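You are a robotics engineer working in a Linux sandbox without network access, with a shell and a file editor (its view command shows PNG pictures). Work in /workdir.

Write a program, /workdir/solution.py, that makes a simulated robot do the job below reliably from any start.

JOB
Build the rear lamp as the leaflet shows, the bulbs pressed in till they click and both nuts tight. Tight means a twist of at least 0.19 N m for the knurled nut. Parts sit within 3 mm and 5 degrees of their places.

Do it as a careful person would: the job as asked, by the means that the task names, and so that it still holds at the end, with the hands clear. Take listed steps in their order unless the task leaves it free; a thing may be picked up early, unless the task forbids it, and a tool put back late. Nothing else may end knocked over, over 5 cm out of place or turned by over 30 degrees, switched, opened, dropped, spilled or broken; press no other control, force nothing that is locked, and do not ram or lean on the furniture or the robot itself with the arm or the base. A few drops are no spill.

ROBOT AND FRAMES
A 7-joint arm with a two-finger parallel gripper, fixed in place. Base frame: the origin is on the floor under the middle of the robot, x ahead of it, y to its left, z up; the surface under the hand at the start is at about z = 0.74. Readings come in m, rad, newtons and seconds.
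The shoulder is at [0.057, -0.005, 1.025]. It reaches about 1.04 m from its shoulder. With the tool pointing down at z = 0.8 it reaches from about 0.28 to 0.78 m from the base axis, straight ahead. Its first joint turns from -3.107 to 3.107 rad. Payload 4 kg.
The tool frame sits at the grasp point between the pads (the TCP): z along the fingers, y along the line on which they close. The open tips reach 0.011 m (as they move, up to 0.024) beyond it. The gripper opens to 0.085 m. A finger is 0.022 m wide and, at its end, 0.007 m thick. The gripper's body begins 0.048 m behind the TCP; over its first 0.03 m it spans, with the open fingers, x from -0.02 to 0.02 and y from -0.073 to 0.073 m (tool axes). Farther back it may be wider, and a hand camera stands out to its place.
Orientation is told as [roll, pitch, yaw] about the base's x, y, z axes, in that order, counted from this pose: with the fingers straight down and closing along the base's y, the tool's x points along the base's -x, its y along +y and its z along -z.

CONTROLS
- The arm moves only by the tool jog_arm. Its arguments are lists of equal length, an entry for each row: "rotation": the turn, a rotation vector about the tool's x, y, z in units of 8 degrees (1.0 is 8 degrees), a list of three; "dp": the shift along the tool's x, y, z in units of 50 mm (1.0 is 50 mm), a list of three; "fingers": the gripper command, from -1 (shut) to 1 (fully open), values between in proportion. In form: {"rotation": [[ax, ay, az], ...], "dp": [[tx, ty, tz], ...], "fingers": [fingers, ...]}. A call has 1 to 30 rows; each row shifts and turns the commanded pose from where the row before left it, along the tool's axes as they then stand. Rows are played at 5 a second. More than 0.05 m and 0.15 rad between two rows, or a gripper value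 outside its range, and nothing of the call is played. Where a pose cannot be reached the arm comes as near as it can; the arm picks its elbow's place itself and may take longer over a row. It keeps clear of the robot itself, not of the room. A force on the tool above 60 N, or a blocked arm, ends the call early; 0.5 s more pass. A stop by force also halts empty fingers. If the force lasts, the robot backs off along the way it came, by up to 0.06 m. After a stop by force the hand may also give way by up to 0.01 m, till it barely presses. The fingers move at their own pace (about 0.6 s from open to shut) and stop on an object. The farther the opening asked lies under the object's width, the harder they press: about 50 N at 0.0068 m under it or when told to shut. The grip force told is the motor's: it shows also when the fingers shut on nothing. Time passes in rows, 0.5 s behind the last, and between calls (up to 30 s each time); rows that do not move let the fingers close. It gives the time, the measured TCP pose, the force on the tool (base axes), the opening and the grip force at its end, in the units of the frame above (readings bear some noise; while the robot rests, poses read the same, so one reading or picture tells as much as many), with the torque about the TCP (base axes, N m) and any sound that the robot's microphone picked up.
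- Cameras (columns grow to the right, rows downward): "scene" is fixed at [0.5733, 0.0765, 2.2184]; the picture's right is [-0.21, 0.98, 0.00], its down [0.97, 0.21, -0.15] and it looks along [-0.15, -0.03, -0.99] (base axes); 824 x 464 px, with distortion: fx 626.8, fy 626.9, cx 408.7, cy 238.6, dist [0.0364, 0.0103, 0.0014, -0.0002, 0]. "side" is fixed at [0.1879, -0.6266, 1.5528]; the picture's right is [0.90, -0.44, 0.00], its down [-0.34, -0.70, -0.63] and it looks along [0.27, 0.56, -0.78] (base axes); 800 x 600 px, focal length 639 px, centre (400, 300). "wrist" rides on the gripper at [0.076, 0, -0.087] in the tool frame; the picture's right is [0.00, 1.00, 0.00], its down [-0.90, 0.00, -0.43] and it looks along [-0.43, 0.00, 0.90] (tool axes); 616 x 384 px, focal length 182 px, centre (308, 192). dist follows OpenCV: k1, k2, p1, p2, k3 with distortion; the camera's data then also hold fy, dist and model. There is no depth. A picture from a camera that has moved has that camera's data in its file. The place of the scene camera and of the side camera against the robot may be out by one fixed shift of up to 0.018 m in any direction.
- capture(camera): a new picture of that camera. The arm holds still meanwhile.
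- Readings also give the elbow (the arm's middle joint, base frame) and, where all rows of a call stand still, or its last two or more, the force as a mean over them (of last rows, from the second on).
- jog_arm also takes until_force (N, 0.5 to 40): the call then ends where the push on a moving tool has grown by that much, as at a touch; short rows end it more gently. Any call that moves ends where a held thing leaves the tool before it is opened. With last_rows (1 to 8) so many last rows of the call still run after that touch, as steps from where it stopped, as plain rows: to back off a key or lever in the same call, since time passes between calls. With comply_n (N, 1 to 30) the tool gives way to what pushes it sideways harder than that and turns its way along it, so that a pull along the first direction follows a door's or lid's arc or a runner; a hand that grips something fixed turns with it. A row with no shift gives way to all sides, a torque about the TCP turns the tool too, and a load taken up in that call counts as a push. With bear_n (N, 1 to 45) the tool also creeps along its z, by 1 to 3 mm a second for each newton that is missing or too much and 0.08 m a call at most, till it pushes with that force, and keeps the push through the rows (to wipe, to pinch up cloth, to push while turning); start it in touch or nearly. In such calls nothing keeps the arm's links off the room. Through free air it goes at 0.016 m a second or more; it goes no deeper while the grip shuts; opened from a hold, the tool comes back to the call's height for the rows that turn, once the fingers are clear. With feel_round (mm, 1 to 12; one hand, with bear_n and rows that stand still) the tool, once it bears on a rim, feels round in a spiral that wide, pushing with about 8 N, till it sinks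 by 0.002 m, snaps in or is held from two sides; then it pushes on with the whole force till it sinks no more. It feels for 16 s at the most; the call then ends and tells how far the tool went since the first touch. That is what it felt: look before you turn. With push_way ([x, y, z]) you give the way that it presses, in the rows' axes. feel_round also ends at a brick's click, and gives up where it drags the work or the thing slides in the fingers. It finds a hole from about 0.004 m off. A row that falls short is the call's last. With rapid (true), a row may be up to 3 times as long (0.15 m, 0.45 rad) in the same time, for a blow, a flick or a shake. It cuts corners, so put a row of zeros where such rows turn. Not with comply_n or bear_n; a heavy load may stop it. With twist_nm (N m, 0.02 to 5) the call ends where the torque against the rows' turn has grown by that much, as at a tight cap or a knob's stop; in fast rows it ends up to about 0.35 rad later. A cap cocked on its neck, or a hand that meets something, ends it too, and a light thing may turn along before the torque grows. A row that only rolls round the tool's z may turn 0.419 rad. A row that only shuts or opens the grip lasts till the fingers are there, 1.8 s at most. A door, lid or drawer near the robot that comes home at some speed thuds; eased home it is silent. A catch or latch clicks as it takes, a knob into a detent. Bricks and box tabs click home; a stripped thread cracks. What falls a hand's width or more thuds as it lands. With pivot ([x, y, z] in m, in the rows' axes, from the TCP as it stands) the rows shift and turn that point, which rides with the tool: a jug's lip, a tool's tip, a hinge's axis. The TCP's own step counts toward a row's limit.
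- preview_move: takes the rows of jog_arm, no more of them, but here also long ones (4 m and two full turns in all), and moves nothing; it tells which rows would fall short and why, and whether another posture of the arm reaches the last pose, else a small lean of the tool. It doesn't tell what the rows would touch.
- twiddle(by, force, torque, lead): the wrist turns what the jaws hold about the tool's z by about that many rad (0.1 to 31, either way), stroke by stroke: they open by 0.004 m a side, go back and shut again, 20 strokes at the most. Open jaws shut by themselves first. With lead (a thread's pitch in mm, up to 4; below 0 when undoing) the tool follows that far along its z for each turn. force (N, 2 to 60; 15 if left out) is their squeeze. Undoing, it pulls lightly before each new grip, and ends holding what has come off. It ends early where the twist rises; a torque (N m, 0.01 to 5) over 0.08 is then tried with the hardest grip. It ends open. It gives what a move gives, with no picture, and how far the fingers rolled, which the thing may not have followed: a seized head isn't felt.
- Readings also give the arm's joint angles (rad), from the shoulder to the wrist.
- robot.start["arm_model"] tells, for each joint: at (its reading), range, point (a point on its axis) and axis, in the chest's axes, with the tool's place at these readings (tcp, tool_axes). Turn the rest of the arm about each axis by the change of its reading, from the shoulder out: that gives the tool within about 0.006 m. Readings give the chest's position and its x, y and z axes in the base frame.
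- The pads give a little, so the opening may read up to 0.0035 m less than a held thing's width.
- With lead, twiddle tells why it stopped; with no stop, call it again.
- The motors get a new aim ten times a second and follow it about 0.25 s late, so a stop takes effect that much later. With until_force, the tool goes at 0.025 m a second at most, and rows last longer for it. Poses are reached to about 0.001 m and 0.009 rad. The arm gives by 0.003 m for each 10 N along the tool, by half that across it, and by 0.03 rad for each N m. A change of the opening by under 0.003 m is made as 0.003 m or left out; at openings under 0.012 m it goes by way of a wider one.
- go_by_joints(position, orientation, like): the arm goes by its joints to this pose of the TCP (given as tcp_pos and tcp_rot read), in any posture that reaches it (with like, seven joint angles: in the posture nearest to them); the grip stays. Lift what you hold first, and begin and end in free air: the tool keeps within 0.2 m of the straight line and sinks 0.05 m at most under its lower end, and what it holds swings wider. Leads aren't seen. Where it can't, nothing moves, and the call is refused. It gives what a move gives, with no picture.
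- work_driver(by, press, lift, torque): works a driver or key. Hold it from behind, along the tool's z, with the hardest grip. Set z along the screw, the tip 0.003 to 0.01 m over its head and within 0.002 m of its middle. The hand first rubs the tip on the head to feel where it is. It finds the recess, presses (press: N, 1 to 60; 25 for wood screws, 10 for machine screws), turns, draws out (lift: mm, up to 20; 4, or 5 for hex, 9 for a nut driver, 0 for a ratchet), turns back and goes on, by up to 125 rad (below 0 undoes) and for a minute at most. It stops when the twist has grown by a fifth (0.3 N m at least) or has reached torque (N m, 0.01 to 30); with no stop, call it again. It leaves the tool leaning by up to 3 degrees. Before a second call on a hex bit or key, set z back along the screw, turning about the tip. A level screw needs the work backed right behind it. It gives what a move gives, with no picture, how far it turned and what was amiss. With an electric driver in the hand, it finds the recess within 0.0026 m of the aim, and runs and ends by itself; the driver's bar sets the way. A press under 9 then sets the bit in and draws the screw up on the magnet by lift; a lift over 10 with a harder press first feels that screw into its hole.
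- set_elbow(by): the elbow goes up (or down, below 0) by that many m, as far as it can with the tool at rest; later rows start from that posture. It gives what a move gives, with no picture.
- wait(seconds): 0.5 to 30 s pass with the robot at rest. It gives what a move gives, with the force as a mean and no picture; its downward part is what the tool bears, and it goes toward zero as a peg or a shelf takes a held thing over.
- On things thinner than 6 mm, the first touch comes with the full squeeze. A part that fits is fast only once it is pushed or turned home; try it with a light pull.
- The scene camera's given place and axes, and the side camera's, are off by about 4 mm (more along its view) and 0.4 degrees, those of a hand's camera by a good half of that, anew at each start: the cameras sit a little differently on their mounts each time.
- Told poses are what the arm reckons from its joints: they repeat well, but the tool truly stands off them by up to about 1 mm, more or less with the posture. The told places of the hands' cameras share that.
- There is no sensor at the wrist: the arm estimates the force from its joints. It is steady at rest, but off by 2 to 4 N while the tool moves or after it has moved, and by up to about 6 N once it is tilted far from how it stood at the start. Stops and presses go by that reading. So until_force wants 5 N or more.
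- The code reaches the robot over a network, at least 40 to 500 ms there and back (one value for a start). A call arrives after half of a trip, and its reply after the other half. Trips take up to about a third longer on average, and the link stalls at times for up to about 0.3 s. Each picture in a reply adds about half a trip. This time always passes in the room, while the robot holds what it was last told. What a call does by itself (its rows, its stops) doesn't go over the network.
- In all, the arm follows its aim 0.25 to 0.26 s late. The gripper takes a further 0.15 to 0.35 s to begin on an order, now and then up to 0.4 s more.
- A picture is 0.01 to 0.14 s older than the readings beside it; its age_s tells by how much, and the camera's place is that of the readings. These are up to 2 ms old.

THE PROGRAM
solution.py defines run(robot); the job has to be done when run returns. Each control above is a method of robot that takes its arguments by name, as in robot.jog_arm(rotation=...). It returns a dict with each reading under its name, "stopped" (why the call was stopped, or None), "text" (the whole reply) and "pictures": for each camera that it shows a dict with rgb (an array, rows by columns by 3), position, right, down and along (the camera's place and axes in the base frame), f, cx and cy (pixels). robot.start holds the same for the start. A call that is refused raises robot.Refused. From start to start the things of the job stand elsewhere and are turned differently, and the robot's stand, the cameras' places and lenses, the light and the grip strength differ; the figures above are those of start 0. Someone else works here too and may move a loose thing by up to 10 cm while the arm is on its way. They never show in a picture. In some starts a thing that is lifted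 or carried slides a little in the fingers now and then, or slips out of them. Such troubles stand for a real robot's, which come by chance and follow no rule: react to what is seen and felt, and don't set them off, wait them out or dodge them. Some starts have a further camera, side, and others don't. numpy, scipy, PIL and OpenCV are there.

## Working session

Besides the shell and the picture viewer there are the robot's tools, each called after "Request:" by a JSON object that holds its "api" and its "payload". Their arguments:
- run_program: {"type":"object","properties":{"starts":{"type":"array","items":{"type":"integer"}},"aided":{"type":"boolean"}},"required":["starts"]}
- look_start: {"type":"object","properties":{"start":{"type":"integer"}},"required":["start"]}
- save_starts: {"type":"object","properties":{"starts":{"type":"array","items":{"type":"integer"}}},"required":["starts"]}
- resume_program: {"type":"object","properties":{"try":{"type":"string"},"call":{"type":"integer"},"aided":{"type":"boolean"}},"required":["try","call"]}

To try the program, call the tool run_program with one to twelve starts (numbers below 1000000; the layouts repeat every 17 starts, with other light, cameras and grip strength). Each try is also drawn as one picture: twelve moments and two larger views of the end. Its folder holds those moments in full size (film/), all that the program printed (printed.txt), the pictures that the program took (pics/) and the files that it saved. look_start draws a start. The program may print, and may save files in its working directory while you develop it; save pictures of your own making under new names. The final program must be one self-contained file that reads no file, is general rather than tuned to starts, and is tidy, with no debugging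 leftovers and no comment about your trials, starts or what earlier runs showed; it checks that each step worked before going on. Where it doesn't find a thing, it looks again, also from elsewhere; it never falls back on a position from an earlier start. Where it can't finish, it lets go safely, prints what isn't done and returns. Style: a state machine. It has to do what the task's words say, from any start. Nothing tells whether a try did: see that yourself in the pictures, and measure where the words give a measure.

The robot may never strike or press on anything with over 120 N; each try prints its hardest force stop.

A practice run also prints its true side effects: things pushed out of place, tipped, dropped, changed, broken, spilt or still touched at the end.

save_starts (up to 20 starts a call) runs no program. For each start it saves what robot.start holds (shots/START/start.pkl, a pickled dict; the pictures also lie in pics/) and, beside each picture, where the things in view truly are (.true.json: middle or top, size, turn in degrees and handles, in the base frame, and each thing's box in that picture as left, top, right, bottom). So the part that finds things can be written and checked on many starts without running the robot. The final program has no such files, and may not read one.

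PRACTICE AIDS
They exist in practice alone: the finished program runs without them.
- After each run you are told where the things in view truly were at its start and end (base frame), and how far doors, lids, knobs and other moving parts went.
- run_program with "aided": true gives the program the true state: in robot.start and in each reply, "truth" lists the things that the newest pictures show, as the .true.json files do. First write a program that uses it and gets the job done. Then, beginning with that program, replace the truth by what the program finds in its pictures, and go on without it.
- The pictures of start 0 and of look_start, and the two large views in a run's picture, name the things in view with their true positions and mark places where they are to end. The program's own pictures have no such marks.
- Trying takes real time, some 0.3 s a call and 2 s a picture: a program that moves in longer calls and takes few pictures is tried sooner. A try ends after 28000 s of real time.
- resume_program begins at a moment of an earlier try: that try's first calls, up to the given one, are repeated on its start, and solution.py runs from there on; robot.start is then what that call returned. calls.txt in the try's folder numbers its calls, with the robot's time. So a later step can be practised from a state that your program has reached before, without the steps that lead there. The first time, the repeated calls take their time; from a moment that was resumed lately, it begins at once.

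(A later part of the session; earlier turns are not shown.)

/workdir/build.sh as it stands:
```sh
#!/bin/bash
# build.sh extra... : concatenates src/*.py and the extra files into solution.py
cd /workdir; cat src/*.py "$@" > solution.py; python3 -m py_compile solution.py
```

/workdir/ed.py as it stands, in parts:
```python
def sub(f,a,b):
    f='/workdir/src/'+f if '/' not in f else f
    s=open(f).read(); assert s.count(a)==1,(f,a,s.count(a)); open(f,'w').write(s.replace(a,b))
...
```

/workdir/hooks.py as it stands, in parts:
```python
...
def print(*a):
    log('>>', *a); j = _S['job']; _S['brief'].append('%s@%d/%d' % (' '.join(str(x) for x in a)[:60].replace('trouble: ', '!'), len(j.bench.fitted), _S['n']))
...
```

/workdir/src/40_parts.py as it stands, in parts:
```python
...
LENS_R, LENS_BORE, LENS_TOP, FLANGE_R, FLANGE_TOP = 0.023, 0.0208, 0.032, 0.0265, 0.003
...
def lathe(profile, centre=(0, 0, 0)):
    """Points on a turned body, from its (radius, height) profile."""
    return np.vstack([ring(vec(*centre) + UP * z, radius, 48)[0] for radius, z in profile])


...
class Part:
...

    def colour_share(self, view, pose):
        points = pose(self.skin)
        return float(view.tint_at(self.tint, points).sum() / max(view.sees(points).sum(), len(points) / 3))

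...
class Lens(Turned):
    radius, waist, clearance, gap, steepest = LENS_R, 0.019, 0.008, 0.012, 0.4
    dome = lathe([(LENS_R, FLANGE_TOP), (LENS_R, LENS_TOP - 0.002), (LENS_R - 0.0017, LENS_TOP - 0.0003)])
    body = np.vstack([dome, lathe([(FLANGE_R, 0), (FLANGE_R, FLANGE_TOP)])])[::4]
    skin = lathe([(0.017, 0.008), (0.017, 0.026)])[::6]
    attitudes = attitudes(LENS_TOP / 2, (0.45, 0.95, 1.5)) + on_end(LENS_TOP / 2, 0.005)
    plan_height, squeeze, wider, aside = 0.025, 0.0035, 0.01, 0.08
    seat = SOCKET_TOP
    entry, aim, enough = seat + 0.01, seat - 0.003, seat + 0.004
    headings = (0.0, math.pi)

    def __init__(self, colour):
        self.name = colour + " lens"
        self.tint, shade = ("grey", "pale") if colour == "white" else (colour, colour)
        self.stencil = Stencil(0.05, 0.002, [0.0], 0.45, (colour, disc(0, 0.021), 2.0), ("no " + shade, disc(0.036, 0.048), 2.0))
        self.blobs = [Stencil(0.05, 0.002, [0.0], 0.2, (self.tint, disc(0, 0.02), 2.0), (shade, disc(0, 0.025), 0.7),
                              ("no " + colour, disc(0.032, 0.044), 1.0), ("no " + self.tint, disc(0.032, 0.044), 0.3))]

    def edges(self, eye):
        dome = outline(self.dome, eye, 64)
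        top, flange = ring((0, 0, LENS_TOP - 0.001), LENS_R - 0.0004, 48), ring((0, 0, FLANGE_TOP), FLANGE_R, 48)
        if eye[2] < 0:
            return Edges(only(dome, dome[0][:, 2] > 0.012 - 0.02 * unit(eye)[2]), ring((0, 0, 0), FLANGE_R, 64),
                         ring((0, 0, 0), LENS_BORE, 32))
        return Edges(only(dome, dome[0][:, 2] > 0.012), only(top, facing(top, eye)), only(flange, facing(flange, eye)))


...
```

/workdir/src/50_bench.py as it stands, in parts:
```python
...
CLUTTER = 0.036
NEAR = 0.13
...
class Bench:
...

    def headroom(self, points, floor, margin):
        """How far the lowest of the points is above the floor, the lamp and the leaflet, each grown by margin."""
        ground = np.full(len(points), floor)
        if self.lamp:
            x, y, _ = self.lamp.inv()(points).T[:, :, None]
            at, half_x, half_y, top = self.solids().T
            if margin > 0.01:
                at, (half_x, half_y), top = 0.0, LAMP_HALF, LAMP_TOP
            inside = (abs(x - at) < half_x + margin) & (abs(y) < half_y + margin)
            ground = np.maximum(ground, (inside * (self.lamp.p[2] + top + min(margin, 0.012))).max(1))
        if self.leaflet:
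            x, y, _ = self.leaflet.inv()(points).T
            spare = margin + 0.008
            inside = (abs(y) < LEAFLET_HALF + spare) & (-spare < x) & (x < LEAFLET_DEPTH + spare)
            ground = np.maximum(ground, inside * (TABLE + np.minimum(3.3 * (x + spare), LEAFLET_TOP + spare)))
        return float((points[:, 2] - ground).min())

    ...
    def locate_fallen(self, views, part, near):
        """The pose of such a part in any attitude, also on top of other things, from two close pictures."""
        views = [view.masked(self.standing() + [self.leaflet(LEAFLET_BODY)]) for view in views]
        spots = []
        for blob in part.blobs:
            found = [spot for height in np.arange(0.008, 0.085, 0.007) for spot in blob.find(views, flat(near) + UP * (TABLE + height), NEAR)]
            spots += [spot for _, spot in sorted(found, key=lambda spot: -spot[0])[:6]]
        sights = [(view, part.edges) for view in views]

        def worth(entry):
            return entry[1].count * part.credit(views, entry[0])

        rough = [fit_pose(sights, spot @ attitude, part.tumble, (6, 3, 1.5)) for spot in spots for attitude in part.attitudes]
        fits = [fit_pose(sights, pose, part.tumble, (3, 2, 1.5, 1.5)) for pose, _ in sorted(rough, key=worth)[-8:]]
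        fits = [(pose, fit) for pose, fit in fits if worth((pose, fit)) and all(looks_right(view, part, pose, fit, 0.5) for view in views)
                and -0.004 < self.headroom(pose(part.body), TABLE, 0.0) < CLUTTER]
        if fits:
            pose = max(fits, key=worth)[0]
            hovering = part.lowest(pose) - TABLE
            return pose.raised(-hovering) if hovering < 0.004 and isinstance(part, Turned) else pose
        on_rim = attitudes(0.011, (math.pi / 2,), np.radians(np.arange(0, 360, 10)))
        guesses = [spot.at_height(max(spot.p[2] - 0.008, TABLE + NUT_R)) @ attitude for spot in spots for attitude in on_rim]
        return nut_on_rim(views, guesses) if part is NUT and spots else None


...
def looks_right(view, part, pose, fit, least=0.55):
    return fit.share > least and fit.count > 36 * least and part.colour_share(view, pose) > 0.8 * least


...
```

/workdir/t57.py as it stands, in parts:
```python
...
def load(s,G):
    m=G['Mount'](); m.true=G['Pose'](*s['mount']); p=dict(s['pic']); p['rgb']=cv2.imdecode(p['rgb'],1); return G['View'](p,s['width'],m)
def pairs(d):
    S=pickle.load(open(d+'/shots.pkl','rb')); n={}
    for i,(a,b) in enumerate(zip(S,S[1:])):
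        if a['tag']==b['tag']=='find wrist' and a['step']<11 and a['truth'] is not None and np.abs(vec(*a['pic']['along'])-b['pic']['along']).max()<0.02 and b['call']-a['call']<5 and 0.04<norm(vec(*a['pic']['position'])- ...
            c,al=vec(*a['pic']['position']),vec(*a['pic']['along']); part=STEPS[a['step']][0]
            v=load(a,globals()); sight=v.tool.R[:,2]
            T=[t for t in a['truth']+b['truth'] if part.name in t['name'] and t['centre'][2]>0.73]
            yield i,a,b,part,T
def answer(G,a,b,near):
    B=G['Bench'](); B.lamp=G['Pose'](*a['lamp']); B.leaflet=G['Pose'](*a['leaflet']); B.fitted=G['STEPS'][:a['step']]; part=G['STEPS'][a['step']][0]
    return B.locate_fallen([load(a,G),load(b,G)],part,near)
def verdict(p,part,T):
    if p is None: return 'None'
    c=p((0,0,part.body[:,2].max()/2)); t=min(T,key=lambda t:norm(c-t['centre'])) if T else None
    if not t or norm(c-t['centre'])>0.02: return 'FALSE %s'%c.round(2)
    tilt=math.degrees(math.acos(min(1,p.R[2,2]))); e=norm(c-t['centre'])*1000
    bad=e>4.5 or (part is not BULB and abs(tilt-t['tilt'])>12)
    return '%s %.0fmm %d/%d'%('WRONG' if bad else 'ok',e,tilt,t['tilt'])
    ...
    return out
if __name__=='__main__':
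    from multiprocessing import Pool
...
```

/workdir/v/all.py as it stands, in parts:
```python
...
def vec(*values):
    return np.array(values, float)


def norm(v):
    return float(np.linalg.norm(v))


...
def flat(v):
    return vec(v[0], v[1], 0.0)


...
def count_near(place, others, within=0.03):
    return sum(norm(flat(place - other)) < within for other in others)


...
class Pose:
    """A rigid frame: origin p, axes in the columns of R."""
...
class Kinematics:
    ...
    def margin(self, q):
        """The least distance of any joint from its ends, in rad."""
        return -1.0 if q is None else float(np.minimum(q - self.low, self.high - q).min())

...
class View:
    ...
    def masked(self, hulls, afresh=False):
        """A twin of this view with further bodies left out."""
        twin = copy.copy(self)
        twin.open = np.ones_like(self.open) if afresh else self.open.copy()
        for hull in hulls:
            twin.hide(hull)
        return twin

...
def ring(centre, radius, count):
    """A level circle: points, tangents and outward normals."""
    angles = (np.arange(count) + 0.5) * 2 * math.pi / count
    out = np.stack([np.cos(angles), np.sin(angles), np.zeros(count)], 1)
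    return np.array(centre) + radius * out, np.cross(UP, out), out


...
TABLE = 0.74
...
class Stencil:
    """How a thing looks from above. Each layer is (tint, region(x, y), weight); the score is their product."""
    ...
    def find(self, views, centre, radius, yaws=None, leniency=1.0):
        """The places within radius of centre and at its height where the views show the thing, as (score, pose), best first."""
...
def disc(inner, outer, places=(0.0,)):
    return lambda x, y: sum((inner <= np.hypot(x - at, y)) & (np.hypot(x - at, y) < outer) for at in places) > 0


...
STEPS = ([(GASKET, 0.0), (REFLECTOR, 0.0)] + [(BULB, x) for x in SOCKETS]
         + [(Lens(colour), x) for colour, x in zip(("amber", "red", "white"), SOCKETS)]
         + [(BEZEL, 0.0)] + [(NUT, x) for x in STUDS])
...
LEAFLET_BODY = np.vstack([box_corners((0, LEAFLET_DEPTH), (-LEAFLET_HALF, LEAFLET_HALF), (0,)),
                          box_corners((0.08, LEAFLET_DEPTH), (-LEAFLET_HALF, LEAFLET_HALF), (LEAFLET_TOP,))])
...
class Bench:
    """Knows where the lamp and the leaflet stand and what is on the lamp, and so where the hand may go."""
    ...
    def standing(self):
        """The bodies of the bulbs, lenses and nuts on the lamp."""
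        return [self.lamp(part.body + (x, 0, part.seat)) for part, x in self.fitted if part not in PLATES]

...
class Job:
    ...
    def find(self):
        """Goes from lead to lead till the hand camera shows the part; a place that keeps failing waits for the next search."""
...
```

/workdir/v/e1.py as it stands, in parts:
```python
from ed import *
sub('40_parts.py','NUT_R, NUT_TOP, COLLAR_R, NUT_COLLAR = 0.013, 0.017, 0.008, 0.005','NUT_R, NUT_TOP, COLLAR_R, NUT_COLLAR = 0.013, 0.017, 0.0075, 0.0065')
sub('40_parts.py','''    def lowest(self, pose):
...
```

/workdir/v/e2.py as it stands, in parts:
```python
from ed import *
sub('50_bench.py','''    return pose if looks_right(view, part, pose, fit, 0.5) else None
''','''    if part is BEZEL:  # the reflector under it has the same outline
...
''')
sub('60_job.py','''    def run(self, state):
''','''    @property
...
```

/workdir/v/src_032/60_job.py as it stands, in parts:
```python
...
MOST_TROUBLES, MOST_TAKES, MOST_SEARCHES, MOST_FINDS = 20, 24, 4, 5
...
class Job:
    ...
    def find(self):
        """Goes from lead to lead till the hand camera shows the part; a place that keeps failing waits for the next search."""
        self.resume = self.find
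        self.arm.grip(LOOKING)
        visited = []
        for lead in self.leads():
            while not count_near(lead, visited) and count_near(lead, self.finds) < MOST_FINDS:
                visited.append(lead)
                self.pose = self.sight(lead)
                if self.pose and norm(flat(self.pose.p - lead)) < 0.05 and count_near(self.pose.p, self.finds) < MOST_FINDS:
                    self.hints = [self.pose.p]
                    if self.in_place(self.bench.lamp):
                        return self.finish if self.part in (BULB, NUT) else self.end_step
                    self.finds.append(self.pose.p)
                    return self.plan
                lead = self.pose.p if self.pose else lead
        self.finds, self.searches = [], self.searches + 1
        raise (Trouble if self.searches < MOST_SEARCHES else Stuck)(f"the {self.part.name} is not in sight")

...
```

View /workdir/v/a.png

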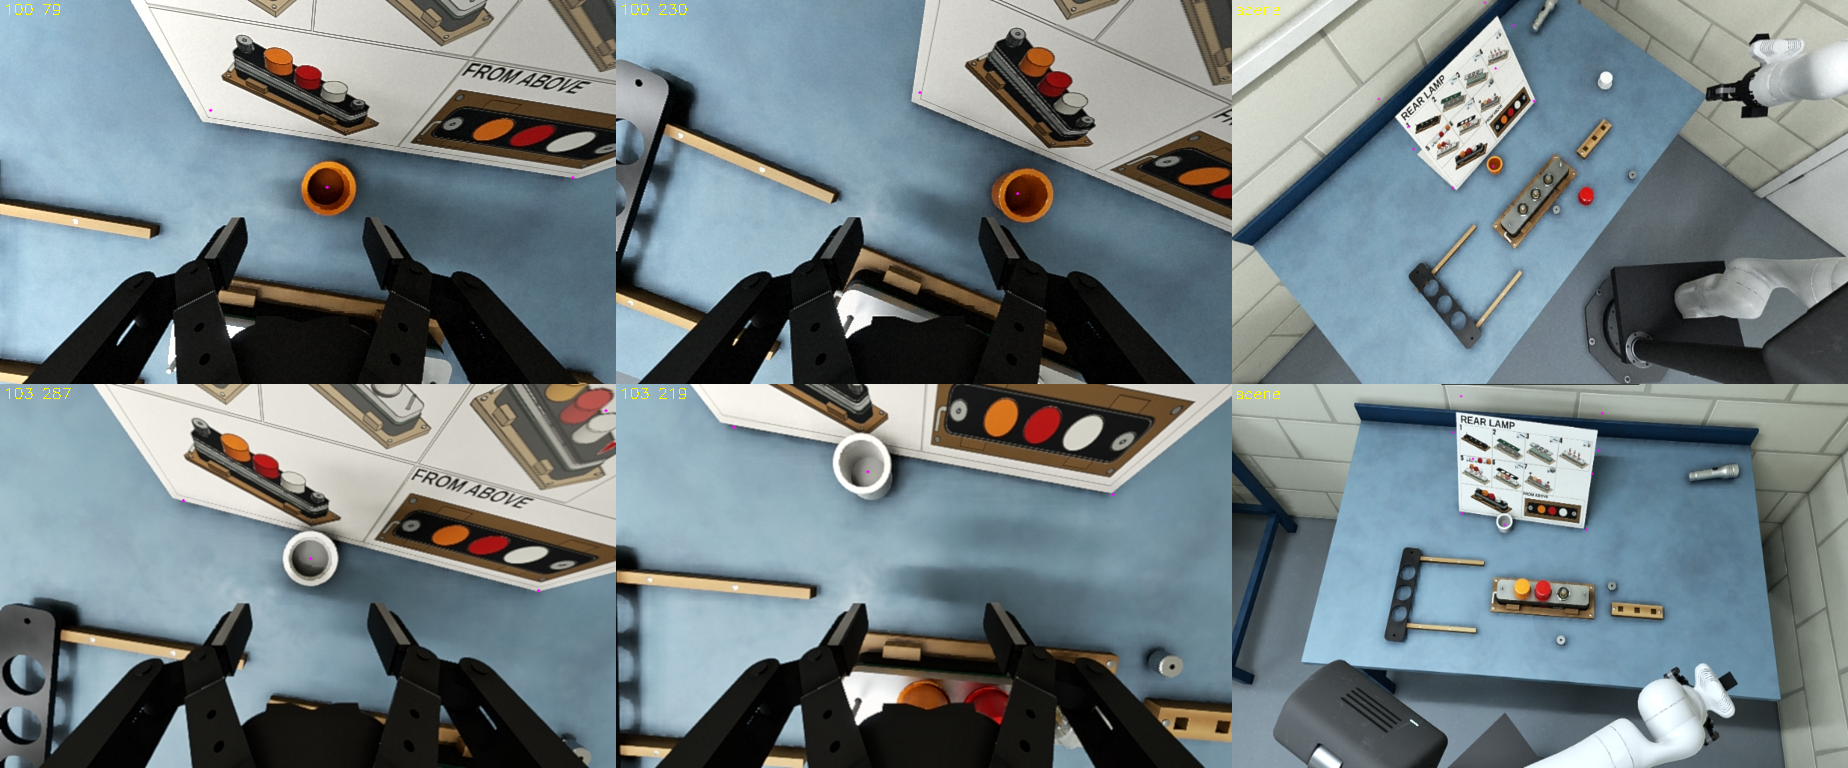

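```bash
cd /workdir && cat > t63.py <<'E'
# every pair of looks of a run's start in which a true part is near the camera's aim
from t57 import *
import re
def cases(d,step):
    for i,a,b,part,T in pairs(d):
        if a['step']!=step: continue
        v=load(a,globals()); aim=v.camera.p-v.camera.R[:,2]*(v.camera.p[2]-0.75)/v.camera.R[2,2]
        T=[t for t in T if t['centre'][2]<0.78]
        if not T: continue
        c=vec(*T[0]['centre'])
        if norm(flat(v.camera.p-c))<0.13: yield i,a,b,part,T,v.camera.p
if __name__=='__main__':
  for arg in sys.argv[1:]:
    run,st,step=map(int,arg.split('.')); d='runs/%03d_start%d'%(run,st); seen=[]
    for i,a,b,part,T,c in cases(d,step):
        if count_near(c,seen,0.01): continue
        seen.append(c); near=vec(*T[0]['centre'])+0.5*flat(c-T[0]['centre'])
        B=Bench(); B.lamp=Pose(*a['lamp']); B.leaflet=Pose(*a['leaflet']); B.fitted=STEPS[:a['step']]
        views=[load(s,globals()).masked(B.standing()+[B.leaflet(LEAFLET_BODY)]) for s in (a,b)]
        sc=[max([0]+[round(s,2) for h in np.arange(0.008,0.085,0.007) for s,p in blob.find(views,vec(*T[0]['centre'][:2],TABLE+h),0.015,leniency=0.01)]) for blob in part.blobs]
        print(arg,i,'off %.2f'%norm(flat(c-T[0]['centre'])),sc,verdict(answer(globals(),a,b,near),part,T),flush=True)
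E
python3 t63.py 32.100.5 32.103.7
```

```text
32.100.5 71 off 0.02 [0.33] ok 1mm 2/0
32.100.5 75 off 0.09 [0] None
32.100.5 77 off 0.10 [0.06] None
32.100.5 79 off 0.03 [0.02] None
32.100.5 115 off 0.04 [0.12] None
32.103.7 93 off 0.01 [0.96] ok 2mm 3/0
32.103.7 101 off 0.05 [0.44] ok 1mm 178/180
32.103.7 102 off 0.07 [0.4] None
32.103.7 103 off 0.00 [0.5] None
32.103.7 105 off 0.08 [0.41] None
32.103.7 141 off 0.12 [0.56] None
```

```bash
cd /workdir && python3 - <<'E'
from ed import *
sub('40_parts.py','''    def colour_share(self, view, pose):
        points = pose(self.skin)
''','''    def coloured(self, pose):
        """The points at which the part shows its colour."""
        return pose(self.skin)

    def colour_share(self, view, pose):
        points = self.coloured(pose)
''')
sub('40_parts.py','''    skin = lathe([(0.017, 0.008), (0.017, 0.026)])[::6]
''','''    skin, brim = lathe([(0.017, 0.008), (0.017, 0.026)])[::6], ring((0, 0, 0), (LENS_BORE + FLANGE_R) / 2, 16)[0]
''')
sub('40_parts.py','''                              ("no " + colour, disc(0.032, 0.044), 1.0), ("no " + self.tint, disc(0.032, 0.044), 0.3))]
''','''                              ("no " + colour, disc(0.032, 0.044), 1.0), ("no " + self.tint, disc(0.032, 0.044), 0.3)),
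                      Stencil(0.05, 0.002, [0.0], 0.3, (colour, disc(LENS_BORE, FLANGE_R), 2.0), ("no bench", disc(0, LENS_BORE), 2.0),
                              ("no " + colour, disc(0.032, 0.044), 2.0))]

    def coloured(self, pose):
        """The inside of a lens that lies upside down may be dark, so its brim counts then."""
        return pose(self.brim if pose.R[2, 2] < -0.9 else self.skin)
''')
sub('50_bench.py','''    def headroom(self, points, floor, margin):
        """How far the lowest of the points is above the floor, the lamp and the leaflet, each grown by margin."""
''','''    def headroom(self, points, floor, margin, doubt=0.008):
        """How far the lowest point is above the floor, the lamp and the leaflet, grown by margin and the leaflet also by doubt."""
''')
sub('50_bench.py','spare = margin + 0.008','spare = margin + doubt')
sub('50_bench.py','''        fits = [(pose, fit) for pose, fit in fits if worth((pose, fit)) and all(looks_right(view, part, pose, fit, 0.5) for view in views)
                and -0.004 < self.headroom(pose(part.body), TABLE, 0.0) < CLUTTER]
''','''        fits = [(pose, fit) for pose, fit in fits if worth((pose, fit)) and all(looks_right(view, part, pose, fit, 0.5) for view in views)
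                and -0.004 < self.headroom(pose(part.body), TABLE, 0.0, -0.01) < CLUTTER]
''')
sub('60_job.py','''                if self.pose and norm(flat(self.pose.p - lead)) < 0.05 and count_near(self.pose.p, self.finds) < MOST_FINDS:
''','''                close = self.pose and norm(flat(self.pose.p - lead)) < (NEAR if self.searches % 2 else 0.05)
                if close and count_near(self.pose.p, self.finds) < MOST_FINDS:
''')
E
python3 t63.py 32.100.5 32.103.7
```

```text
32.100.5 71 off 0.02 [0.33, 0.35] ok 1mm 2/0
32.100.5 75 off 0.09 [0, 0] None
32.100.5 77 off 0.10 [0.06, 0.75] ok 1mm 179/180
32.100.5 79 off 0.03 [0.02, 0.24] None
32.100.5 115 off 0.04 [0.12, 0.68] ok 0mm 179/180
32.103.7 93 off 0.01 [0.96, 0.52] ok 2mm 3/0
32.103.7 101 off 0.05 [0.44, 0.28] ok 1mm 178/180
32.103.7 102 off 0.07 [0.4, 0.24] ok 1mm 178/180
32.103.7 103 off 0.00 [0.5, 0.53] ok 1mm 179/180
32.103.7 105 off 0.08 [0.41, 0.41] ok 1mm 179/180
32.103.7 141 off 0.12 [0.56, 0.33] ok 1mm 179/180
```

```bash
cd /workdir && python3 - <<'E'
from ed import *
sub('40_parts.py','Stencil(0.05, 0.002, [0.0], 0.3, (colour, disc(LENS_BORE','Stencil(0.05, 0.002, [0.0], 0.2, (colour, disc(LENS_BORE')
E
python3 t63.py 32.100.5; cat resume.py; timeout 500 python3 t57.py 029 lens
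```

```text
32.100.5 71 off 0.02 [0.33, 0.35] ok 1mm 2/0
32.100.5 75 off 0.09 [0, 0] None
32.100.5 77 off 0.10 [0.06, 0.75] ok 1mm 179/180
32.100.5 79 off 0.03 [0.02, 0.24] ok 1mm 179/180
32.100.5 115 off 0.04 [0.12, 0.68] ok 0mm 179/180
"""resume.py RUN.START CALL [extra files]: builds solution.py to go on from that snapshot"""
import sys, pickle, glob, zlib, base64, subprocess
run, start = sys.argv[1].split('.'); call = int(sys.argv[2])
d = glob.glob(f'/workdir/runs/{int(run):03d}_start{start}')[0]
first, snaps = pickle.load(open(d + '/snaps.pkl', 'rb'))
open('/workdir/v/snap.py', 'w').write('\nSNAPSHOT = %r\n' % base64.b64encode(zlib.compress(pickle.dumps((first, call, snaps[call])))).decode())
subprocess.run(['/workdir/build.sh', 'hooks.py', 'v/snap.py', *sys.argv[3:]]); print(d, snaps[call][0])
029_start69 93 red lens [(180, 0.12)] | old None | new None
029_start80 145 red lens [(180, 0.09)] | old WRONG 6mm 19/180 | new ok 1mm 178/180
029_start80 166 red lens [(180, 0.08)] | old WRONG 4mm 13/180 | new ok 1mm 179/180
029_start80 232 white lens [] | old None | new ok 2mm 1/0
('amber lens', True, 'ok', 'ok') 3
('red lens', False, 'None', 'None') 17
('red lens', True, 'None', 'None') 1
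('red lens', True, 'WRONG', 'ok') 2
('red lens', True, 'ok', 'ok') 10
('white lens', False, 'None', 'None') 1
('white lens', False, 'None', 'ok') 1
('white lens', True, 'ok', 'ok') 9
```

```bash
cd /workdir && python3 resume.py 32.103 420
```

```text
/workdir/runs/032_start103 find
```

Request:
{"api": "resume_program", "payload": {"try": "032_start103", "call": 420, "aided": true}}

```text
start 103: the program ran to its end; ended at 1441 s after 263 calls; force stops 0; side effects: none; picture: runs/033_start103/film.png
truly, at the start (base frame, m): lamp gasket middle [0.283, 0.537, 0.756], turned 45.0 degrees; lamp reflector middle [0.262, 0.614, 0.762], turned -131.0 degrees; amber lens middle [0.572, 0.486, 0.756], turned 129.0 degrees; red lens middle [0.813, 0.231, 0.756], turned 56.0 degrees; white lens middle [0.504, 0.535, 0.756], turned -2.0 degrees; lamp bezel middle [0.133, 0.673, 0.757], turned 43.0 degrees; lamp bulb middle [0.554, 0.177, 0.749], turned 78.0 degrees; lamp bulb middle [0.655, 0.343, 0.749], turned 10.0 degrees; lamp bulb middle [0.838, 0.391, 0.749], turned -71.0 degrees; knurled nut middle [0.637, 0.266, 0.748], turned -32.0 degrees; knurled nut middle [0.41, 0.252, 0.748], turned -33.0 degrees
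truly, at the end (base frame, m): lamp gasket middle [0.453, 0.383, 0.774], turned 135.0 degrees; lamp reflector middle [0.452, 0.382, 0.784], turned 135.0 degrees; amber lens middle [0.408, 0.427, 0.802], turned -106.0 degrees; red lens middle [0.452, 0.383, 0.802], turned 13.0 degrees; white lens middle [0.496, 0.339, 0.802], turned 170.0 degrees; lamp bezel middle [0.453, 0.383, 0.792], turned 135.0 degrees; knurled nut middle [0.364, 0.47, 0.803], turned 150.0 degrees; knurled nut middle [0.541, 0.294, 0.803], turned 6.0 degrees
unseen@7; the lamp is built@11/683
```

```bash
cd /workdir && cut -c1-200 runs/033_start103/log.txt | head -50; python3 resume.py 32.100 335
```

```text
[find] step 7 call 420 shot 0 t=633 p=[0.5   0.537 0.823] q=[ 0.7  1.1 -0.6  0.9  0.8  1.2  1.9]
      fallen near [0.4998 0.5362 0.8206] -> [0.5094 0.6402 0.7584] [ 0.0046  0.0113 -0.9999] [([0.51, 0.64, 0.756], 180)] cpu 5.1
      fallen near [0.5093 0.64   0.772 ] -> [0.5097 0.6402 0.7584] [ 0.005   0.0101 -0.9999] [([0.51, 0.64, 0.756], 180)] cpu 5.3
    found white lens [0.5097 0.6402 0.7584] tilt 3.13 [([0.51, 0.64, 0.756], 180)] cpu 10.7
[plan] step 7 call 433 shot 4 t=656 p=[0.56  0.554 0.844] q=[ 0.7  1.  -0.3  1.   0.3  0.8  0. ]
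    grasp 70 cost 1.60 risk 0.00 ease 0.40 pitch 0.80 w 0.046/0.070 rest [0.2919 0.5806 0.7665] plates 0 cpu 0.4
[take] step 7 call 435 shot 6 t=656 p=[0.56  0.554 0.844] q=[ 0.7  1.  -0.3  1.   0.3  0.8  0. ]
      fit [1.  0.1 0.  0.  0.  0. ] share 0.86 n 83
      fit [ 0.  -0.1  0.1  0.   0.1  0. ] share 0.84 n 81
[lay_down] step 7 call 445 shot 8 t=675 p=[0.5   0.635 0.801] q=[ 1.4  1.1  0.6  1.4  0.2  0.1 -1. ]
      #447 jog_arm t=684 p=[0.2928, 0.5803, 0.7775] F=[0.2, 1.1, 2.3] T=[-0.08, 0.3, -0.03] w=0.0524/40 stop='touch' heard=None 
[find] step 7 call 449 shot 8 t=686 p=[0.292 0.58  0.837] q=[1.5 1.2 0.  0.7 0.6 1.6 1. ]
      fallen near [0.2919 0.5806 0.7665] -> [0.3022 0.5728 0.765 ] [ 0.864  -0.4887 -0.121 ] [([0.304, 0.571, 0.765], 97)] cpu 4.6
    found white lens [0.3022 0.5728 0.765 ] tilt 1.69 [([0.304, 0.571, 0.765], 97)] cpu 4.8
[plan] step 7 call 456 shot 10 t=697 p=[0.355 0.496 0.863] q=[ 1.   0.8 -0.   1.3  0.   1.1  0.1]
    grasp 15 cost 1.20 risk 0.00 ease 1.00 pitch 0.60 w 0.046/0.070 rest [0.2398 0.6373 0.74  ] plates 0 cpu 0.3
[take] step 7 call 458 shot 12 t=697 p=[0.355 0.496 0.863] q=[ 1.   0.8 -0.   1.3  0.   1.1  0.1]
      fit [ 0.8  0.1  0.  -0.  -0.3 -0. ] share 0.94 n 73
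      fit [-0.5 -0.1  0.1  0.  -0.3  0. ] share 0.90 n 63
[lay_down] step 7 call 471 shot 14 t=722 p=[0.314 0.566 0.806] q=[ 0.9  1.1  0.1  1.1 -0.7  1.2 -1.1]
      #473 jog_arm t=731 p=[0.2268, 0.6382, 0.7672] F=[0.7, 1.7, 2.9] T=[-0.13, 0.5, -0.26] w=0.0456/17 stop='touch' heard=None 
[find] step 7 call 475 shot 14 t=734 p=[0.226 0.638 0.827] q=[ 1.9  1.2  0.4  1.   0.8  1.2 -2.1]
    found white lens [0.2398 0.6391 0.7536] tilt 0.00 [([0.24, 0.638, 0.756], 0)] cpu 0.3
[plan] step 7 call 482 shot 16 t=746 p=[0.311 0.559 0.863] q=[ 0.9  0.9 -0.5  1.1  0.4  1.2 -0.1]
    grasp 0 cost 0.00 risk 0.00 ease 1.00 pitch 0.00 w 0.046/0.070 rest None plates 0 cpu 0.3
[take] step 7 call 482 shot 16 t=746 p=[0.311 0.559 0.863] q=[ 0.9  0.9 -0.5  1.1  0.4  1.2 -0.1]
      fit [-0.6  0.4  0.1  0.  -0.1  0. ] share 0.66 n 51
      fit [ 0.2  0.1  0.1  0.  -0.  -0. ] share 0.68 n 52
[bring] step 7 call 492 shot 18 t=761 p=[0.239 0.639 0.804] q=[ 1.   1.2 -0.8  0.8  0.7  1.3  1.5]
      held [ 0.2  0.  17.3] now None None  TRUE [0.2 0.5 0.7] 0
      fit [ 0.   0.   0.   0.   0.  -0.4] share 0.95 n 69
    lined up [-62.1   0.4  23.8 -32.1   0.4  23.8]
[insert] step 7 call 498 shot 19 t=774 p=[0.496 0.339 0.829] q=[ 0.7  0.8  0.   1.4 -0.   0.9 -1.4]
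      height 23.8 (enough 18.0)
      height 14.5 (enough 18.0)
[check] step 7 call 502 shot 19 t=781 p=[0.496 0.339 0.877] q=[ 0.7  0.7  0.1  1.4 -0.   1.1 -1.4]
      fit [-0.   0.  -0.  -0.   0.   0.1] share 0.98 n 120
      fit [ 0.3  0.1  2.4 -4.8 -4.  -0.1] share 0.82 n 62
      fit [-0.4  0.1 -0.7 -1.7 -6.4  0. ] share 0.76 n 58
      fit [-0.8  0.2 -4.4 -1.7 -7.3  0. ] share 0.66 n 50
    seen [0.3 0.1 2.4] 0.006 end_step
    true [[-62.0, 0.3, 30.3, 0]]
[find] step 8 call 504 shot 20 t=782 p=[0.496 0.339 0.876] q=[ 0.7  0.7  0.1  1.4 -0.   1.1 -1.4]
    found bezel [0.1328 0.6746 0.757 ] tilt 0.00 [([0.133, 0.674, 0.757], 0)] cpu 4.1
[plan] step 8 call 513 shot 24 t=797 p=[0.223 0.613 0.864] q=[ 1.1  1.  -0.5  1.   0.4  1.3 -0.1]
    grasp 116 cost 0.00 risk 0.00 ease 1.00 pitch 0.00 w 0.058/0.078 rest None plates 0 cpu 0.5
[take] step 8 call 513 shot 24 t=797 p=[0.223 0.613 0.864] q=[ 1.1  1.  -0.5  1.   0.4  1.3 -0.1]
      fit [ 0.4  0.4  0.3  0.7  1.5 -0.4] share 0.94 n 119
      fit [-0.1 -0.1  0.   0.8  0.6 -0.4] share 0.88 n 92
[bring] step 8 call 524 shot 26 t=814 p=[0.111 0.654 0.802] q=[ 1.2  1.2 -0.9  0.9  0.8  1.3  2. ]
/workdir/runs/032_start100 find
```

Request:
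{"api": "resume_program", "payload": {"try": "032_start100", "call": 335, "aided": true}}

```text
start 100: the program ran to its end; ended at 1648 s after 371 calls; force stops 0; side effects: none; picture: runs/034_start100/film.png
truly, at the start (base frame, m): lamp gasket middle [0.202, 0.588, 0.756], turned 37.0 degrees; lamp reflector middle [0.148, 0.672, 0.762], turned 45.0 degrees; amber lens middle [0.471, 0.514, 0.756], turned -70.0 degrees; red lens middle [0.379, 0.284, 0.756], turned 131.0 degrees; white lens middle [0.791, 0.167, 0.756], turned 75.0 degrees; lamp bezel middle [0.09, 0.746, 0.757], turned 43.0 degrees; lamp bulb middle [0.59, 0.292, 0.749], turned -101.0 degrees; lamp bulb middle [0.542, 0.488, 0.749], turned 142.0 degrees; lamp bulb middle [0.707, 0.339, 0.749], turned 85.0 degrees; knurled nut middle [0.341, 0.387, 0.748], turned -169.0 degrees; knurled nut middle [0.438, 0.119, 0.748], turned -98.0 degrees
truly, at the end (base frame, m): lamp gasket middle [0.381, 0.454, 0.774], turned 135.0 degrees; lamp reflector middle [0.382, 0.454, 0.784], turned 135.0 degrees; amber lens middle [0.338, 0.497, 0.802], turned -116.0 degrees; red lens middle [0.382, 0.453, 0.802], turned -5.0 degrees; white lens middle [0.426, 0.41, 0.802], turned -146.0 degrees; lamp bezel middle [0.383, 0.453, 0.792], turned 135.0 degrees; knurled nut middle [0.47, 0.364, 0.803], turned 70.0 degrees; knurled nut middle [0.293, 0.541, 0.803], turned -140.0 degrees
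the lamp is built@11/706
```

```bash
cd /workdir && ./build.sh && cp -r src v/src_035 && cp solution.py v/solution_035.py && grep -c "hook\|truth\|pickle" solution.py; wc -l solution.py
```

```text
1
1996 solution.py
```

Request:
{"api": "run_program", "payload": {"starts": [200,201,202,203,204,205,206,207,208,209,210,211]}}

```text
start 200: the program ran to its end; ended at 2698 s after 1242 calls; force stops 0; side effects: ws bezel on the floor; picture: runs/035_start200/film.png
truly, at the start (base frame, m): lamp gasket middle [0.539, 0.455, 0.756], turned 1.0 degrees; lamp reflector middle [0.53, 0.57, 0.762], turned 0.0 degrees; amber lens middle [0.636, -0.171, 0.756], turned -81.0 degrees; red lens middle [0.722, -0.053, 0.756], turned -42.0 degrees; white lens middle [0.819, -0.118, 0.756], turned -148.0 degrees; lamp bezel middle [0.509, 0.681, 0.757], turned 4.0 degrees; lamp bulb middle [0.408, -0.013, 0.749], turned -129.0 degrees; lamp bulb middle [0.435, 0.239, 0.749], turned 141.0 degrees; lamp bulb middle [0.423, 0.166, 0.749], turned 8.0 degrees; knurled nut middle [0.416, -0.123, 0.748], turned -158.0 degrees; knurled nut middle [0.435, 0.096, 0.748], turned -172.0 degrees
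truly, at the end (base frame, m): 
trouble: the bulb is no longer where it was
trouble: the part left the fingers
trouble: the bezel is not in its place
trouble: the part left the fingers
trouble: the bezel is not in sight
trouble: the bezel is not in sight
trouble: the bezel is not in sight
trouble: the bezel is not in sight
not done: fit the bezel, fit the nut, fit the nut, tighten the nuts

start 201: the program ran to its end; ended at 1274 s after 549 calls; force stops 0; side effects: none; picture: runs/035_start201/film.png
truly, at the start (base frame, m): lamp gasket middle [0.498, 0.214, 0.756], turned -5.0 degrees; lamp reflector middle [0.48, 0.32, 0.762], turned 0.0 degrees; amber lens middle [0.655, -0.263, 0.756], turned 37.0 degrees; red lens middle [0.561, -0.427, 0.756], turned -95.0 degrees; white lens middle [0.622, 0.092, 0.756], turned 4.0 degrees; lamp bezel middle [0.492, 0.438, 0.757], turned 4.0 degrees; lamp bulb middle [0.374, -0.3, 0.749], turned 125.0 degrees; lamp bulb middle [0.329, -0.37, 0.749], turned 73.0 degrees; lamp bulb middle [0.707, -0.397, 0.749], turned 51.0 degrees; knurled nut middle [0.623, -0.075, 0.748], turned -5.0 degrees; knurled nut middle [0.352, -0.462, 0.748], turned -61.0 degrees; leaflet middle [0.839, 0.055, 0.873], turned -101.0 degrees
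truly, at the end (base frame, m): lamp gasket middle [0.49, -0.001, 0.774], turned 90.0 degrees; lamp reflector middle [0.489, 0.0, 0.784], turned 90.0 degrees; amber lens middle [0.49, 0.062, 0.802], turned 98.0 degrees; red lens middle [0.49, -0.001, 0.802], turned 175.0 degrees; white lens middle [0.489, -0.062, 0.802], turned 34.0 degrees; lamp bezel middle [0.49, -0.001, 0.792], turned -90.0 degrees; knurled nut middle [0.49, 0.125, 0.803], turned 56.0 degrees; knurled nut middle [0.49, -0.125, 0.803], turned 14.0 degrees
trouble: the bulb is no longer where it was
the lamp is built

start 202: the program ran to its end; ended at 1451 s after 646 calls; force stops 0; side effects: none; picture: runs/035_start202/film.png
truly, at the start (base frame, m): lamp gasket middle [0.202, 0.588, 0.756], turned 37.0 degrees; lamp reflector middle [0.148, 0.672, 0.762], turned 45.0 degrees; amber lens middle [0.471, 0.514, 0.756], turned -70.0 degrees; red lens middle [0.379, 0.284, 0.756], turned 131.0 degrees; white lens middle [0.791, 0.167, 0.756], turned 75.0 degrees; lamp bezel middle [0.09, 0.746, 0.757], turned 43.0 degrees; lamp bulb middle [0.59, 0.292, 0.749], turned -101.0 degrees; lamp bulb middle [0.542, 0.488, 0.749], turned 142.0 degrees; lamp bulb middle [0.707, 0.339, 0.749], turned 85.0 degrees; knurled nut middle [0.341, 0.387, 0.748], turned -169.0 degrees; knurled nut middle [0.438, 0.119, 0.748], turned -98.0 degrees
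truly, at the end (base frame, m): lamp gasket middle [0.381, 0.453, 0.774], turned 135.0 degrees; lamp reflector middle [0.382, 0.453, 0.784], turned 135.0 degrees; amber lens middle [0.338, 0.497, 0.802], turned -115.0 degrees; red lens middle [0.382, 0.453, 0.802], turned -4.0 degrees; white lens middle [0.426, 0.41, 0.802], turned -146.0 degrees; lamp bezel middle [0.382, 0.453, 0.792], turned 135.0 degrees; knurled nut middle [0.47, 0.364, 0.803], turned 65.0 degrees; knurled nut middle [0.293, 0.541, 0.803], turned 151.0 degrees
trouble: the part left the fingers
trouble: the nut is no longer where it was
the lamp is built

start 203: the program ran to its end; ended at 1377 s after 605 calls; force stops 0; side effects: none; picture: runs/035_start203/film.png
truly, at the start (base frame, m): lamp gasket middle [0.315, 0.581, 0.756], turned 47.0 degrees; lamp reflector middle [0.254, 0.636, 0.762], turned 45.0 degrees; amber lens middle [0.401, 0.302, 0.756], turned 5.0 degrees; red lens middle [0.681, 0.398, 0.756], turned 44.0 degrees; white lens middle [0.621, 0.49, 0.756], turned 131.0 degrees; lamp bezel middle [0.165, 0.697, 0.757], turned 46.0 degrees; lamp bulb middle [0.488, 0.185, 0.749], turned -116.0 degrees; lamp bulb middle [0.767, 0.062, 0.749], turned -102.0 degrees; lamp bulb middle [0.738, 0.241, 0.749], turned -17.0 degrees; knurled nut middle [0.658, 0.105, 0.748], turned -104.0 degrees; knurled nut middle [0.319, 0.348, 0.748], turned 119.0 degrees
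truly, at the end (base frame, m): lamp gasket middle [0.487, 0.418, 0.774], turned 135.0 degrees; lamp reflector middle [0.488, 0.417, 0.784], turned 135.0 degrees; amber lens middle [0.444, 0.461, 0.802], turned -39.0 degrees; red lens middle [0.488, 0.417, 0.802], turned -32.0 degrees; white lens middle [0.531, 0.373, 0.802], turned 54.0 degrees; lamp bezel middle [0.488, 0.417, 0.792], turned 135.0 degrees; knurled nut middle [0.399, 0.506, 0.803], turned 63.0 degrees; knurled nut middle [0.576, 0.329, 0.803], turned 113.0 degrees
the lamp is built

start 204: the program ran to its end; ended at 1234 s after 573 calls; force stops 0; side effects: none; picture: runs/035_start204/film.png
truly, at the start (base frame, m): lamp gasket middle [0.5, 0.255, 0.756], turned -2.0 degrees; lamp reflector middle [0.499, 0.361, 0.762], turned 9.0 degrees; amber lens middle [0.347, -0.193, 0.756], turned 124.0 degrees; red lens middle [0.375, -0.397, 0.756], turned 115.0 degrees; white lens middle [0.578, -0.36, 0.756], turned -82.0 degrees; lamp bezel middle [0.503, 0.481, 0.757], turned 1.0 degrees; lamp bulb middle [0.613, 0.122, 0.749], turned -168.0 degrees; lamp bulb middle [0.313, -0.045, 0.749], turned 82.0 degrees; lamp bulb middle [0.412, -0.112, 0.749], turned 144.0 degrees; knurled nut middle [0.616, -0.14, 0.748], turned -62.0 degrees; knurled nut middle [0.594, -0.25, 0.748], turned -117.0 degrees; leaflet middle [0.822, -0.022, 0.873], turned -76.0 degrees
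truly, at the end (base frame, m): lamp gasket middle [0.491, 0.05, 0.774], turned -90.0 degrees; lamp reflector middle [0.491, 0.05, 0.784], turned 90.0 degrees; amber lens middle [0.491, 0.112, 0.802], turned -103.0 degrees; red lens middle [0.491, 0.05, 0.802], turned -160.0 degrees; white lens middle [0.491, -0.012, 0.802], turned 31.0 degrees; lamp bezel middle [0.491, 0.051, 0.792], turned 90.0 degrees; knurled nut middle [0.49, -0.075, 0.803], turned 32.0 degrees; knurled nut middle [0.49, 0.175, 0.803], turned 64.0 degrees
trouble: the part left the fingers
the lamp is built

start 205: the program ran to its end; ended at 1505 s after 637 calls; force stops 0; side effects: none; picture: runs/035_start205/film.png
truly, at the start (base frame, m): lamp gasket middle [0.283, 0.537, 0.756], turned 45.0 degrees; lamp reflector middle [0.262, 0.614, 0.762], turned -131.0 degrees; amber lens middle [0.573, 0.486, 0.756], turned 129.0 degrees; red lens middle [0.814, 0.231, 0.756], turned 56.0 degrees; white lens middle [0.504, 0.535, 0.756], turned -2.0 degrees; lamp bezel middle [0.134, 0.673, 0.757], turned 43.0 degrees; lamp bulb middle [0.554, 0.177, 0.749], turned 78.0 degrees; lamp bulb middle [0.655, 0.343, 0.749], turned 10.0 degrees; lamp bulb middle [0.839, 0.391, 0.749], turned -71.0 degrees; knurled nut middle [0.637, 0.265, 0.748], turned -32.0 degrees; knurled nut middle [0.41, 0.252, 0.748], turned -34.0 degrees
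truly, at the end (base frame, m): lamp gasket middle [0.452, 0.381, 0.774], turned 135.0 degrees; lamp reflector middle [0.453, 0.382, 0.784], turned 135.0 degrees; amber lens middle [0.409, 0.425, 0.802], turned -97.0 degrees; red lens middle [0.453, 0.381, 0.802], turned 11.0 degrees; white lens middle [0.497, 0.338, 0.802], turned -48.0 degrees; lamp bezel middle [0.454, 0.382, 0.792], turned 135.0 degrees; knurled nut middle [0.541, 0.293, 0.803], turned -37.0 degrees; knurled nut middle [0.364, 0.47, 0.803], turned -139.0 degrees
the lamp is built

start 206: the program ran to its end; ended at 1367 s after 625 calls; force stops 0; side effects: none; picture: runs/035_start206/film.png
truly, at the start (base frame, m): lamp gasket middle [0.311, 0.617, 0.756], turned 47.0 degrees; lamp reflector middle [0.219, 0.672, 0.762], turned 45.0 degrees; amber lens middle [0.755, 0.345, 0.756], turned -59.0 degrees; red lens middle [0.629, 0.49, 0.756], turned -91.0 degrees; white lens middle [0.323, 0.418, 0.756], turned 150.0 degrees; lamp bezel middle [0.144, 0.74, 0.757], turned 36.0 degrees; lamp bulb middle [0.46, 0.209, 0.749], turned 90.0 degrees; lamp bulb middle [0.577, 0.211, 0.749], turned 168.0 degrees; lamp bulb middle [0.435, 0.333, 0.749], turned -132.0 degrees; knurled nut middle [0.561, 0.136, 0.748], turned 143.0 degrees; knurled nut middle [0.635, 0.154, 0.748], turned 165.0 degrees
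truly, at the end (base frame, m): lamp gasket middle [0.452, 0.452, 0.774], turned -45.0 degrees; lamp reflector middle [0.452, 0.452, 0.784], turned 135.0 degrees; amber lens middle [0.409, 0.496, 0.802], turned 76.0 degrees; red lens middle [0.452, 0.453, 0.802], turned 13.0 degrees; white lens middle [0.497, 0.409, 0.802], turned -75.0 degrees; lamp bezel middle [0.454, 0.453, 0.792], turned 135.0 degrees; knurled nut middle [0.541, 0.364, 0.803], turned -110.0 degrees; knurled nut middle [0.364, 0.541, 0.803], turned -120.0 degrees
trouble: the bulb is no longer where it was
the lamp is built

start 207: the program ran to its end; ended at 1392 s after 601 calls; force stops 0; side effects: none; picture: runs/035_start207/film.png
truly, at the start (base frame, m): lamp gasket middle [0.256, 0.565, 0.756], turned 38.0 degrees; lamp reflector middle [0.184, 0.636, 0.762], turned 45.0 degrees; amber lens middle [0.454, 0.555, 0.756], turned -44.0 degrees; red lens middle [0.587, 0.309, 0.756], turned -80.0 degrees; white lens middle [0.689, 0.39, 0.756], turned 139.0 degrees; lamp bezel middle [0.117, 0.685, 0.757], turned 46.0 degrees; lamp bulb middle [0.434, 0.262, 0.749], turned -131.0 degrees; lamp bulb middle [0.491, 0.499, 0.749], turned -130.0 degrees; lamp bulb middle [0.431, 0.171, 0.749], turned 175.0 degrees; knurled nut middle [0.539, 0.152, 0.748], turned 81.0 degrees; knurled nut middle [0.52, 0.203, 0.748], turned -32.0 degrees
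truly, at the end (base frame, m): lamp gasket middle [0.417, 0.418, 0.774], turned 135.0 degrees; lamp reflector middle [0.416, 0.418, 0.784], turned -45.0 degrees; amber lens middle [0.373, 0.462, 0.802], turned 114.0 degrees; red lens middle [0.417, 0.418, 0.802], turned 109.0 degrees; white lens middle [0.461, 0.374, 0.802], turned 64.0 degrees; lamp bezel middle [0.418, 0.418, 0.792], turned 135.0 degrees; knurled nut middle [0.329, 0.506, 0.803], turned -115.0 degrees; knurled nut middle [0.505, 0.329, 0.803], turned -47.0 degrees
the lamp is built

start 208: the program ran to its end; ended at 1326 s after 575 calls; force stops 0; side effects: none; picture: runs/035_start208/film.png
truly, at the start (base frame, m): lamp gasket middle [0.244, 0.484, 0.756], turned 52.0 degrees; lamp reflector middle [0.035, 0.672, 0.748], turned 44.0 degrees; amber lens middle [0.621, -0.021, 0.756], turned -141.0 degrees; red lens middle [0.846, 0.223, 0.756], turned 174.0 degrees; white lens middle [0.384, 0.138, 0.756], turned -79.0 degrees; lamp bezel middle [0.164, 0.552, 0.757], turned 42.0 degrees; lamp bulb middle [0.733, 0.169, 0.749], turned 155.0 degrees; lamp bulb middle [0.605, 0.279, 0.749], turned 147.0 degrees; lamp bulb middle [0.579, 0.451, 0.749], turned 111.0 degrees; knurled nut middle [0.291, 0.326, 0.748], turned 143.0 degrees; knurled nut middle [0.494, -0.027, 0.748], turned -165.0 degrees
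truly, at the end (base frame, m): lamp gasket middle [0.418, 0.347, 0.774], turned -45.0 degrees; lamp reflector middle [0.418, 0.347, 0.784], turned 135.0 degrees; amber lens middle [0.374, 0.391, 0.802], turned 114.0 degrees; red lens middle [0.418, 0.347, 0.802], turned 100.0 degrees; white lens middle [0.462, 0.304, 0.802], turned -124.0 degrees; lamp bezel middle [0.418, 0.347, 0.792], turned -45.0 degrees; knurled nut middle [0.506, 0.258, 0.803], turned 65.0 degrees; knurled nut middle [0.329, 0.435, 0.803], turned -60.0 degrees
the lamp is built

start 209: the program ran to its end; ended at 1525 s after 604 calls; force stops 0; side effects: none; picture: runs/035_start209/film.png
truly, at the start (base frame, m): lamp gasket middle [0.234, 0.634, 0.756], turned 42.0 degrees; lamp reflector middle [0.184, 0.707, 0.762], turned 45.0 degrees; amber lens middle [0.435, 0.26, 0.756], turned -30.0 degrees; red lens middle [0.823, 0.328, 0.756], turned -78.0 degrees; white lens middle [0.441, 0.604, 0.756], turned -10.0 degrees; lamp bezel middle [0.105, 0.808, 0.756], turned 50.0 degrees; lamp bulb middle [0.497, 0.293, 0.749], turned 8.0 degrees; lamp bulb middle [0.631, 0.449, 0.749], turned -133.0 degrees; lamp bulb middle [0.581, 0.188, 0.749], turned -15.0 degrees; knurled nut middle [0.535, 0.525, 0.748], turned -27.0 degrees; knurled nut middle [0.685, 0.284, 0.748], turned -33.0 degrees
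truly, at the end (base frame, m): lamp gasket middle [0.418, 0.488, 0.774], turned 135.0 degrees; lamp reflector middle [0.417, 0.488, 0.784], turned 135.0 degrees; amber lens middle [0.373, 0.532, 0.802], turned 107.0 degrees; red lens middle [0.417, 0.488, 0.802], turned 27.0 degrees; white lens middle [0.461, 0.444, 0.802], turned 96.0 degrees; lamp bezel middle [0.418, 0.489, 0.792], turned 135.0 degrees; knurled nut middle [0.506, 0.4, 0.803], turned -46.0 degrees; knurled nut middle [0.329, 0.576, 0.803], turned 98.0 degrees
trouble: the bulb is no longer where it was
the lamp is built

start 210: the program ran to its end; ended at 1360 s after 645 calls; force stops 0; side effects: none; picture: runs/035_start210/film.png
truly, at the start (base frame, m): lamp gasket middle [0.294, 0.543, 0.756], turned 46.0 degrees; lamp reflector middle [0.219, 0.601, 0.762], turned 45.0 degrees; amber lens middle [0.622, 0.4, 0.756], turned 106.0 degrees; red lens middle [0.821, 0.366, 0.756], turned 4.0 degrees; white lens middle [0.52, 0.473, 0.756], turned 8.0 degrees; lamp bezel middle [0.178, 0.704, 0.755], turned 47.0 degrees; lamp bulb middle [0.67, 0.197, 0.749], turned -107.0 degrees; lamp bulb middle [0.617, 0.03, 0.749], turned -139.0 degrees; lamp bulb middle [0.327, 0.252, 0.749], turned 113.0 degrees; knurled nut middle [0.304, 0.348, 0.748], turned -96.0 degrees; knurled nut middle [0.578, 0.099, 0.748], turned 87.0 degrees
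truly, at the end (base frame, m): lamp gasket middle [0.453, 0.382, 0.774], turned -45.0 degrees; lamp reflector middle [0.453, 0.381, 0.784], turned -45.0 degrees; amber lens middle [0.409, 0.425, 0.802], turned -119.0 degrees; red lens middle [0.453, 0.382, 0.802], turned -71.0 degrees; white lens middle [0.497, 0.338, 0.802], turned -36.0 degrees; lamp bezel middle [0.454, 0.382, 0.792], turned -45.0 degrees; knurled nut middle [0.541, 0.294, 0.803], turned 108.0 degrees; knurled nut middle [0.364, 0.47, 0.803], turned -26.0 degrees
the lamp is built

start 211: the program ran to its end; ended at 1360 s after 575 calls; force stops 0; side effects: none; picture: runs/035_start211/film.png
truly, at the start (base frame, m): lamp gasket middle [0.199, 0.599, 0.756], turned 46.0 degrees; lamp reflector middle [0.148, 0.672, 0.762], turned 45.0 degrees; amber lens middle [0.497, 0.505, 0.756], turned 78.0 degrees; red lens middle [0.493, 0.158, 0.756], turned -4.0 degrees; white lens middle [0.683, 0.289, 0.756], turned 79.0 degrees; lamp bezel middle [0.077, 0.723, 0.757], turned 47.0 degrees; lamp bulb middle [0.713, 0.153, 0.749], turned -100.0 degrees; lamp bulb middle [0.571, 0.124, 0.749], turned -19.0 degrees; lamp bulb middle [0.256, 0.342, 0.749], turned -37.0 degrees; knurled nut middle [0.541, 0.427, 0.748], turned 103.0 degrees; knurled nut middle [0.468, 0.251, 0.748], turned 81.0 degrees
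truly, at the end (base frame, m): lamp gasket middle [0.382, 0.452, 0.774], turned -45.0 degrees; lamp reflector middle [0.382, 0.452, 0.784], turned 135.0 degrees; amber lens middle [0.339, 0.496, 0.802], turned -146.0 degrees; red lens middle [0.382, 0.453, 0.802], turned -108.0 degrees; white lens middle [0.427, 0.408, 0.802], turned -32.0 degrees; lamp bezel middle [0.382, 0.453, 0.792], turned 135.0 degrees; knurled nut middle [0.293, 0.541, 0.803], turned -121.0 degrees; knurled nut middle [0.47, 0.364, 0.803], turned -110.0 degrees
the lamp is built
```

```bash
cd /workdir; ls runs/035_start200 runs/035_start200/film; ls runs/035_start200/pics | wc -l; head -5 runs/035_start200/calls.txt | cut -c1-300; grep -n -i "left the\|thud" runs/035_start200/calls.txt | cut -c1-300
```

```text
runs/035_start200:
calls.txt
film
film.png
pics
printed.txt
solution.py

runs/035_start200/film:
00_0s.png
01_125s.png
02_229s.png
03_517s.png
04_722s.png
05_948s.png
06_1340s.png
07_1599s.png
08_1891s.png
09_2135s.png
10_2363s.png
11_2698s.png
746
1 1.0 s jog_arm
2 1.8 s jog_arm
3 2.9 s jog_arm
4 10.9 s go_by_joints
5 12.0 s jog_arm
```

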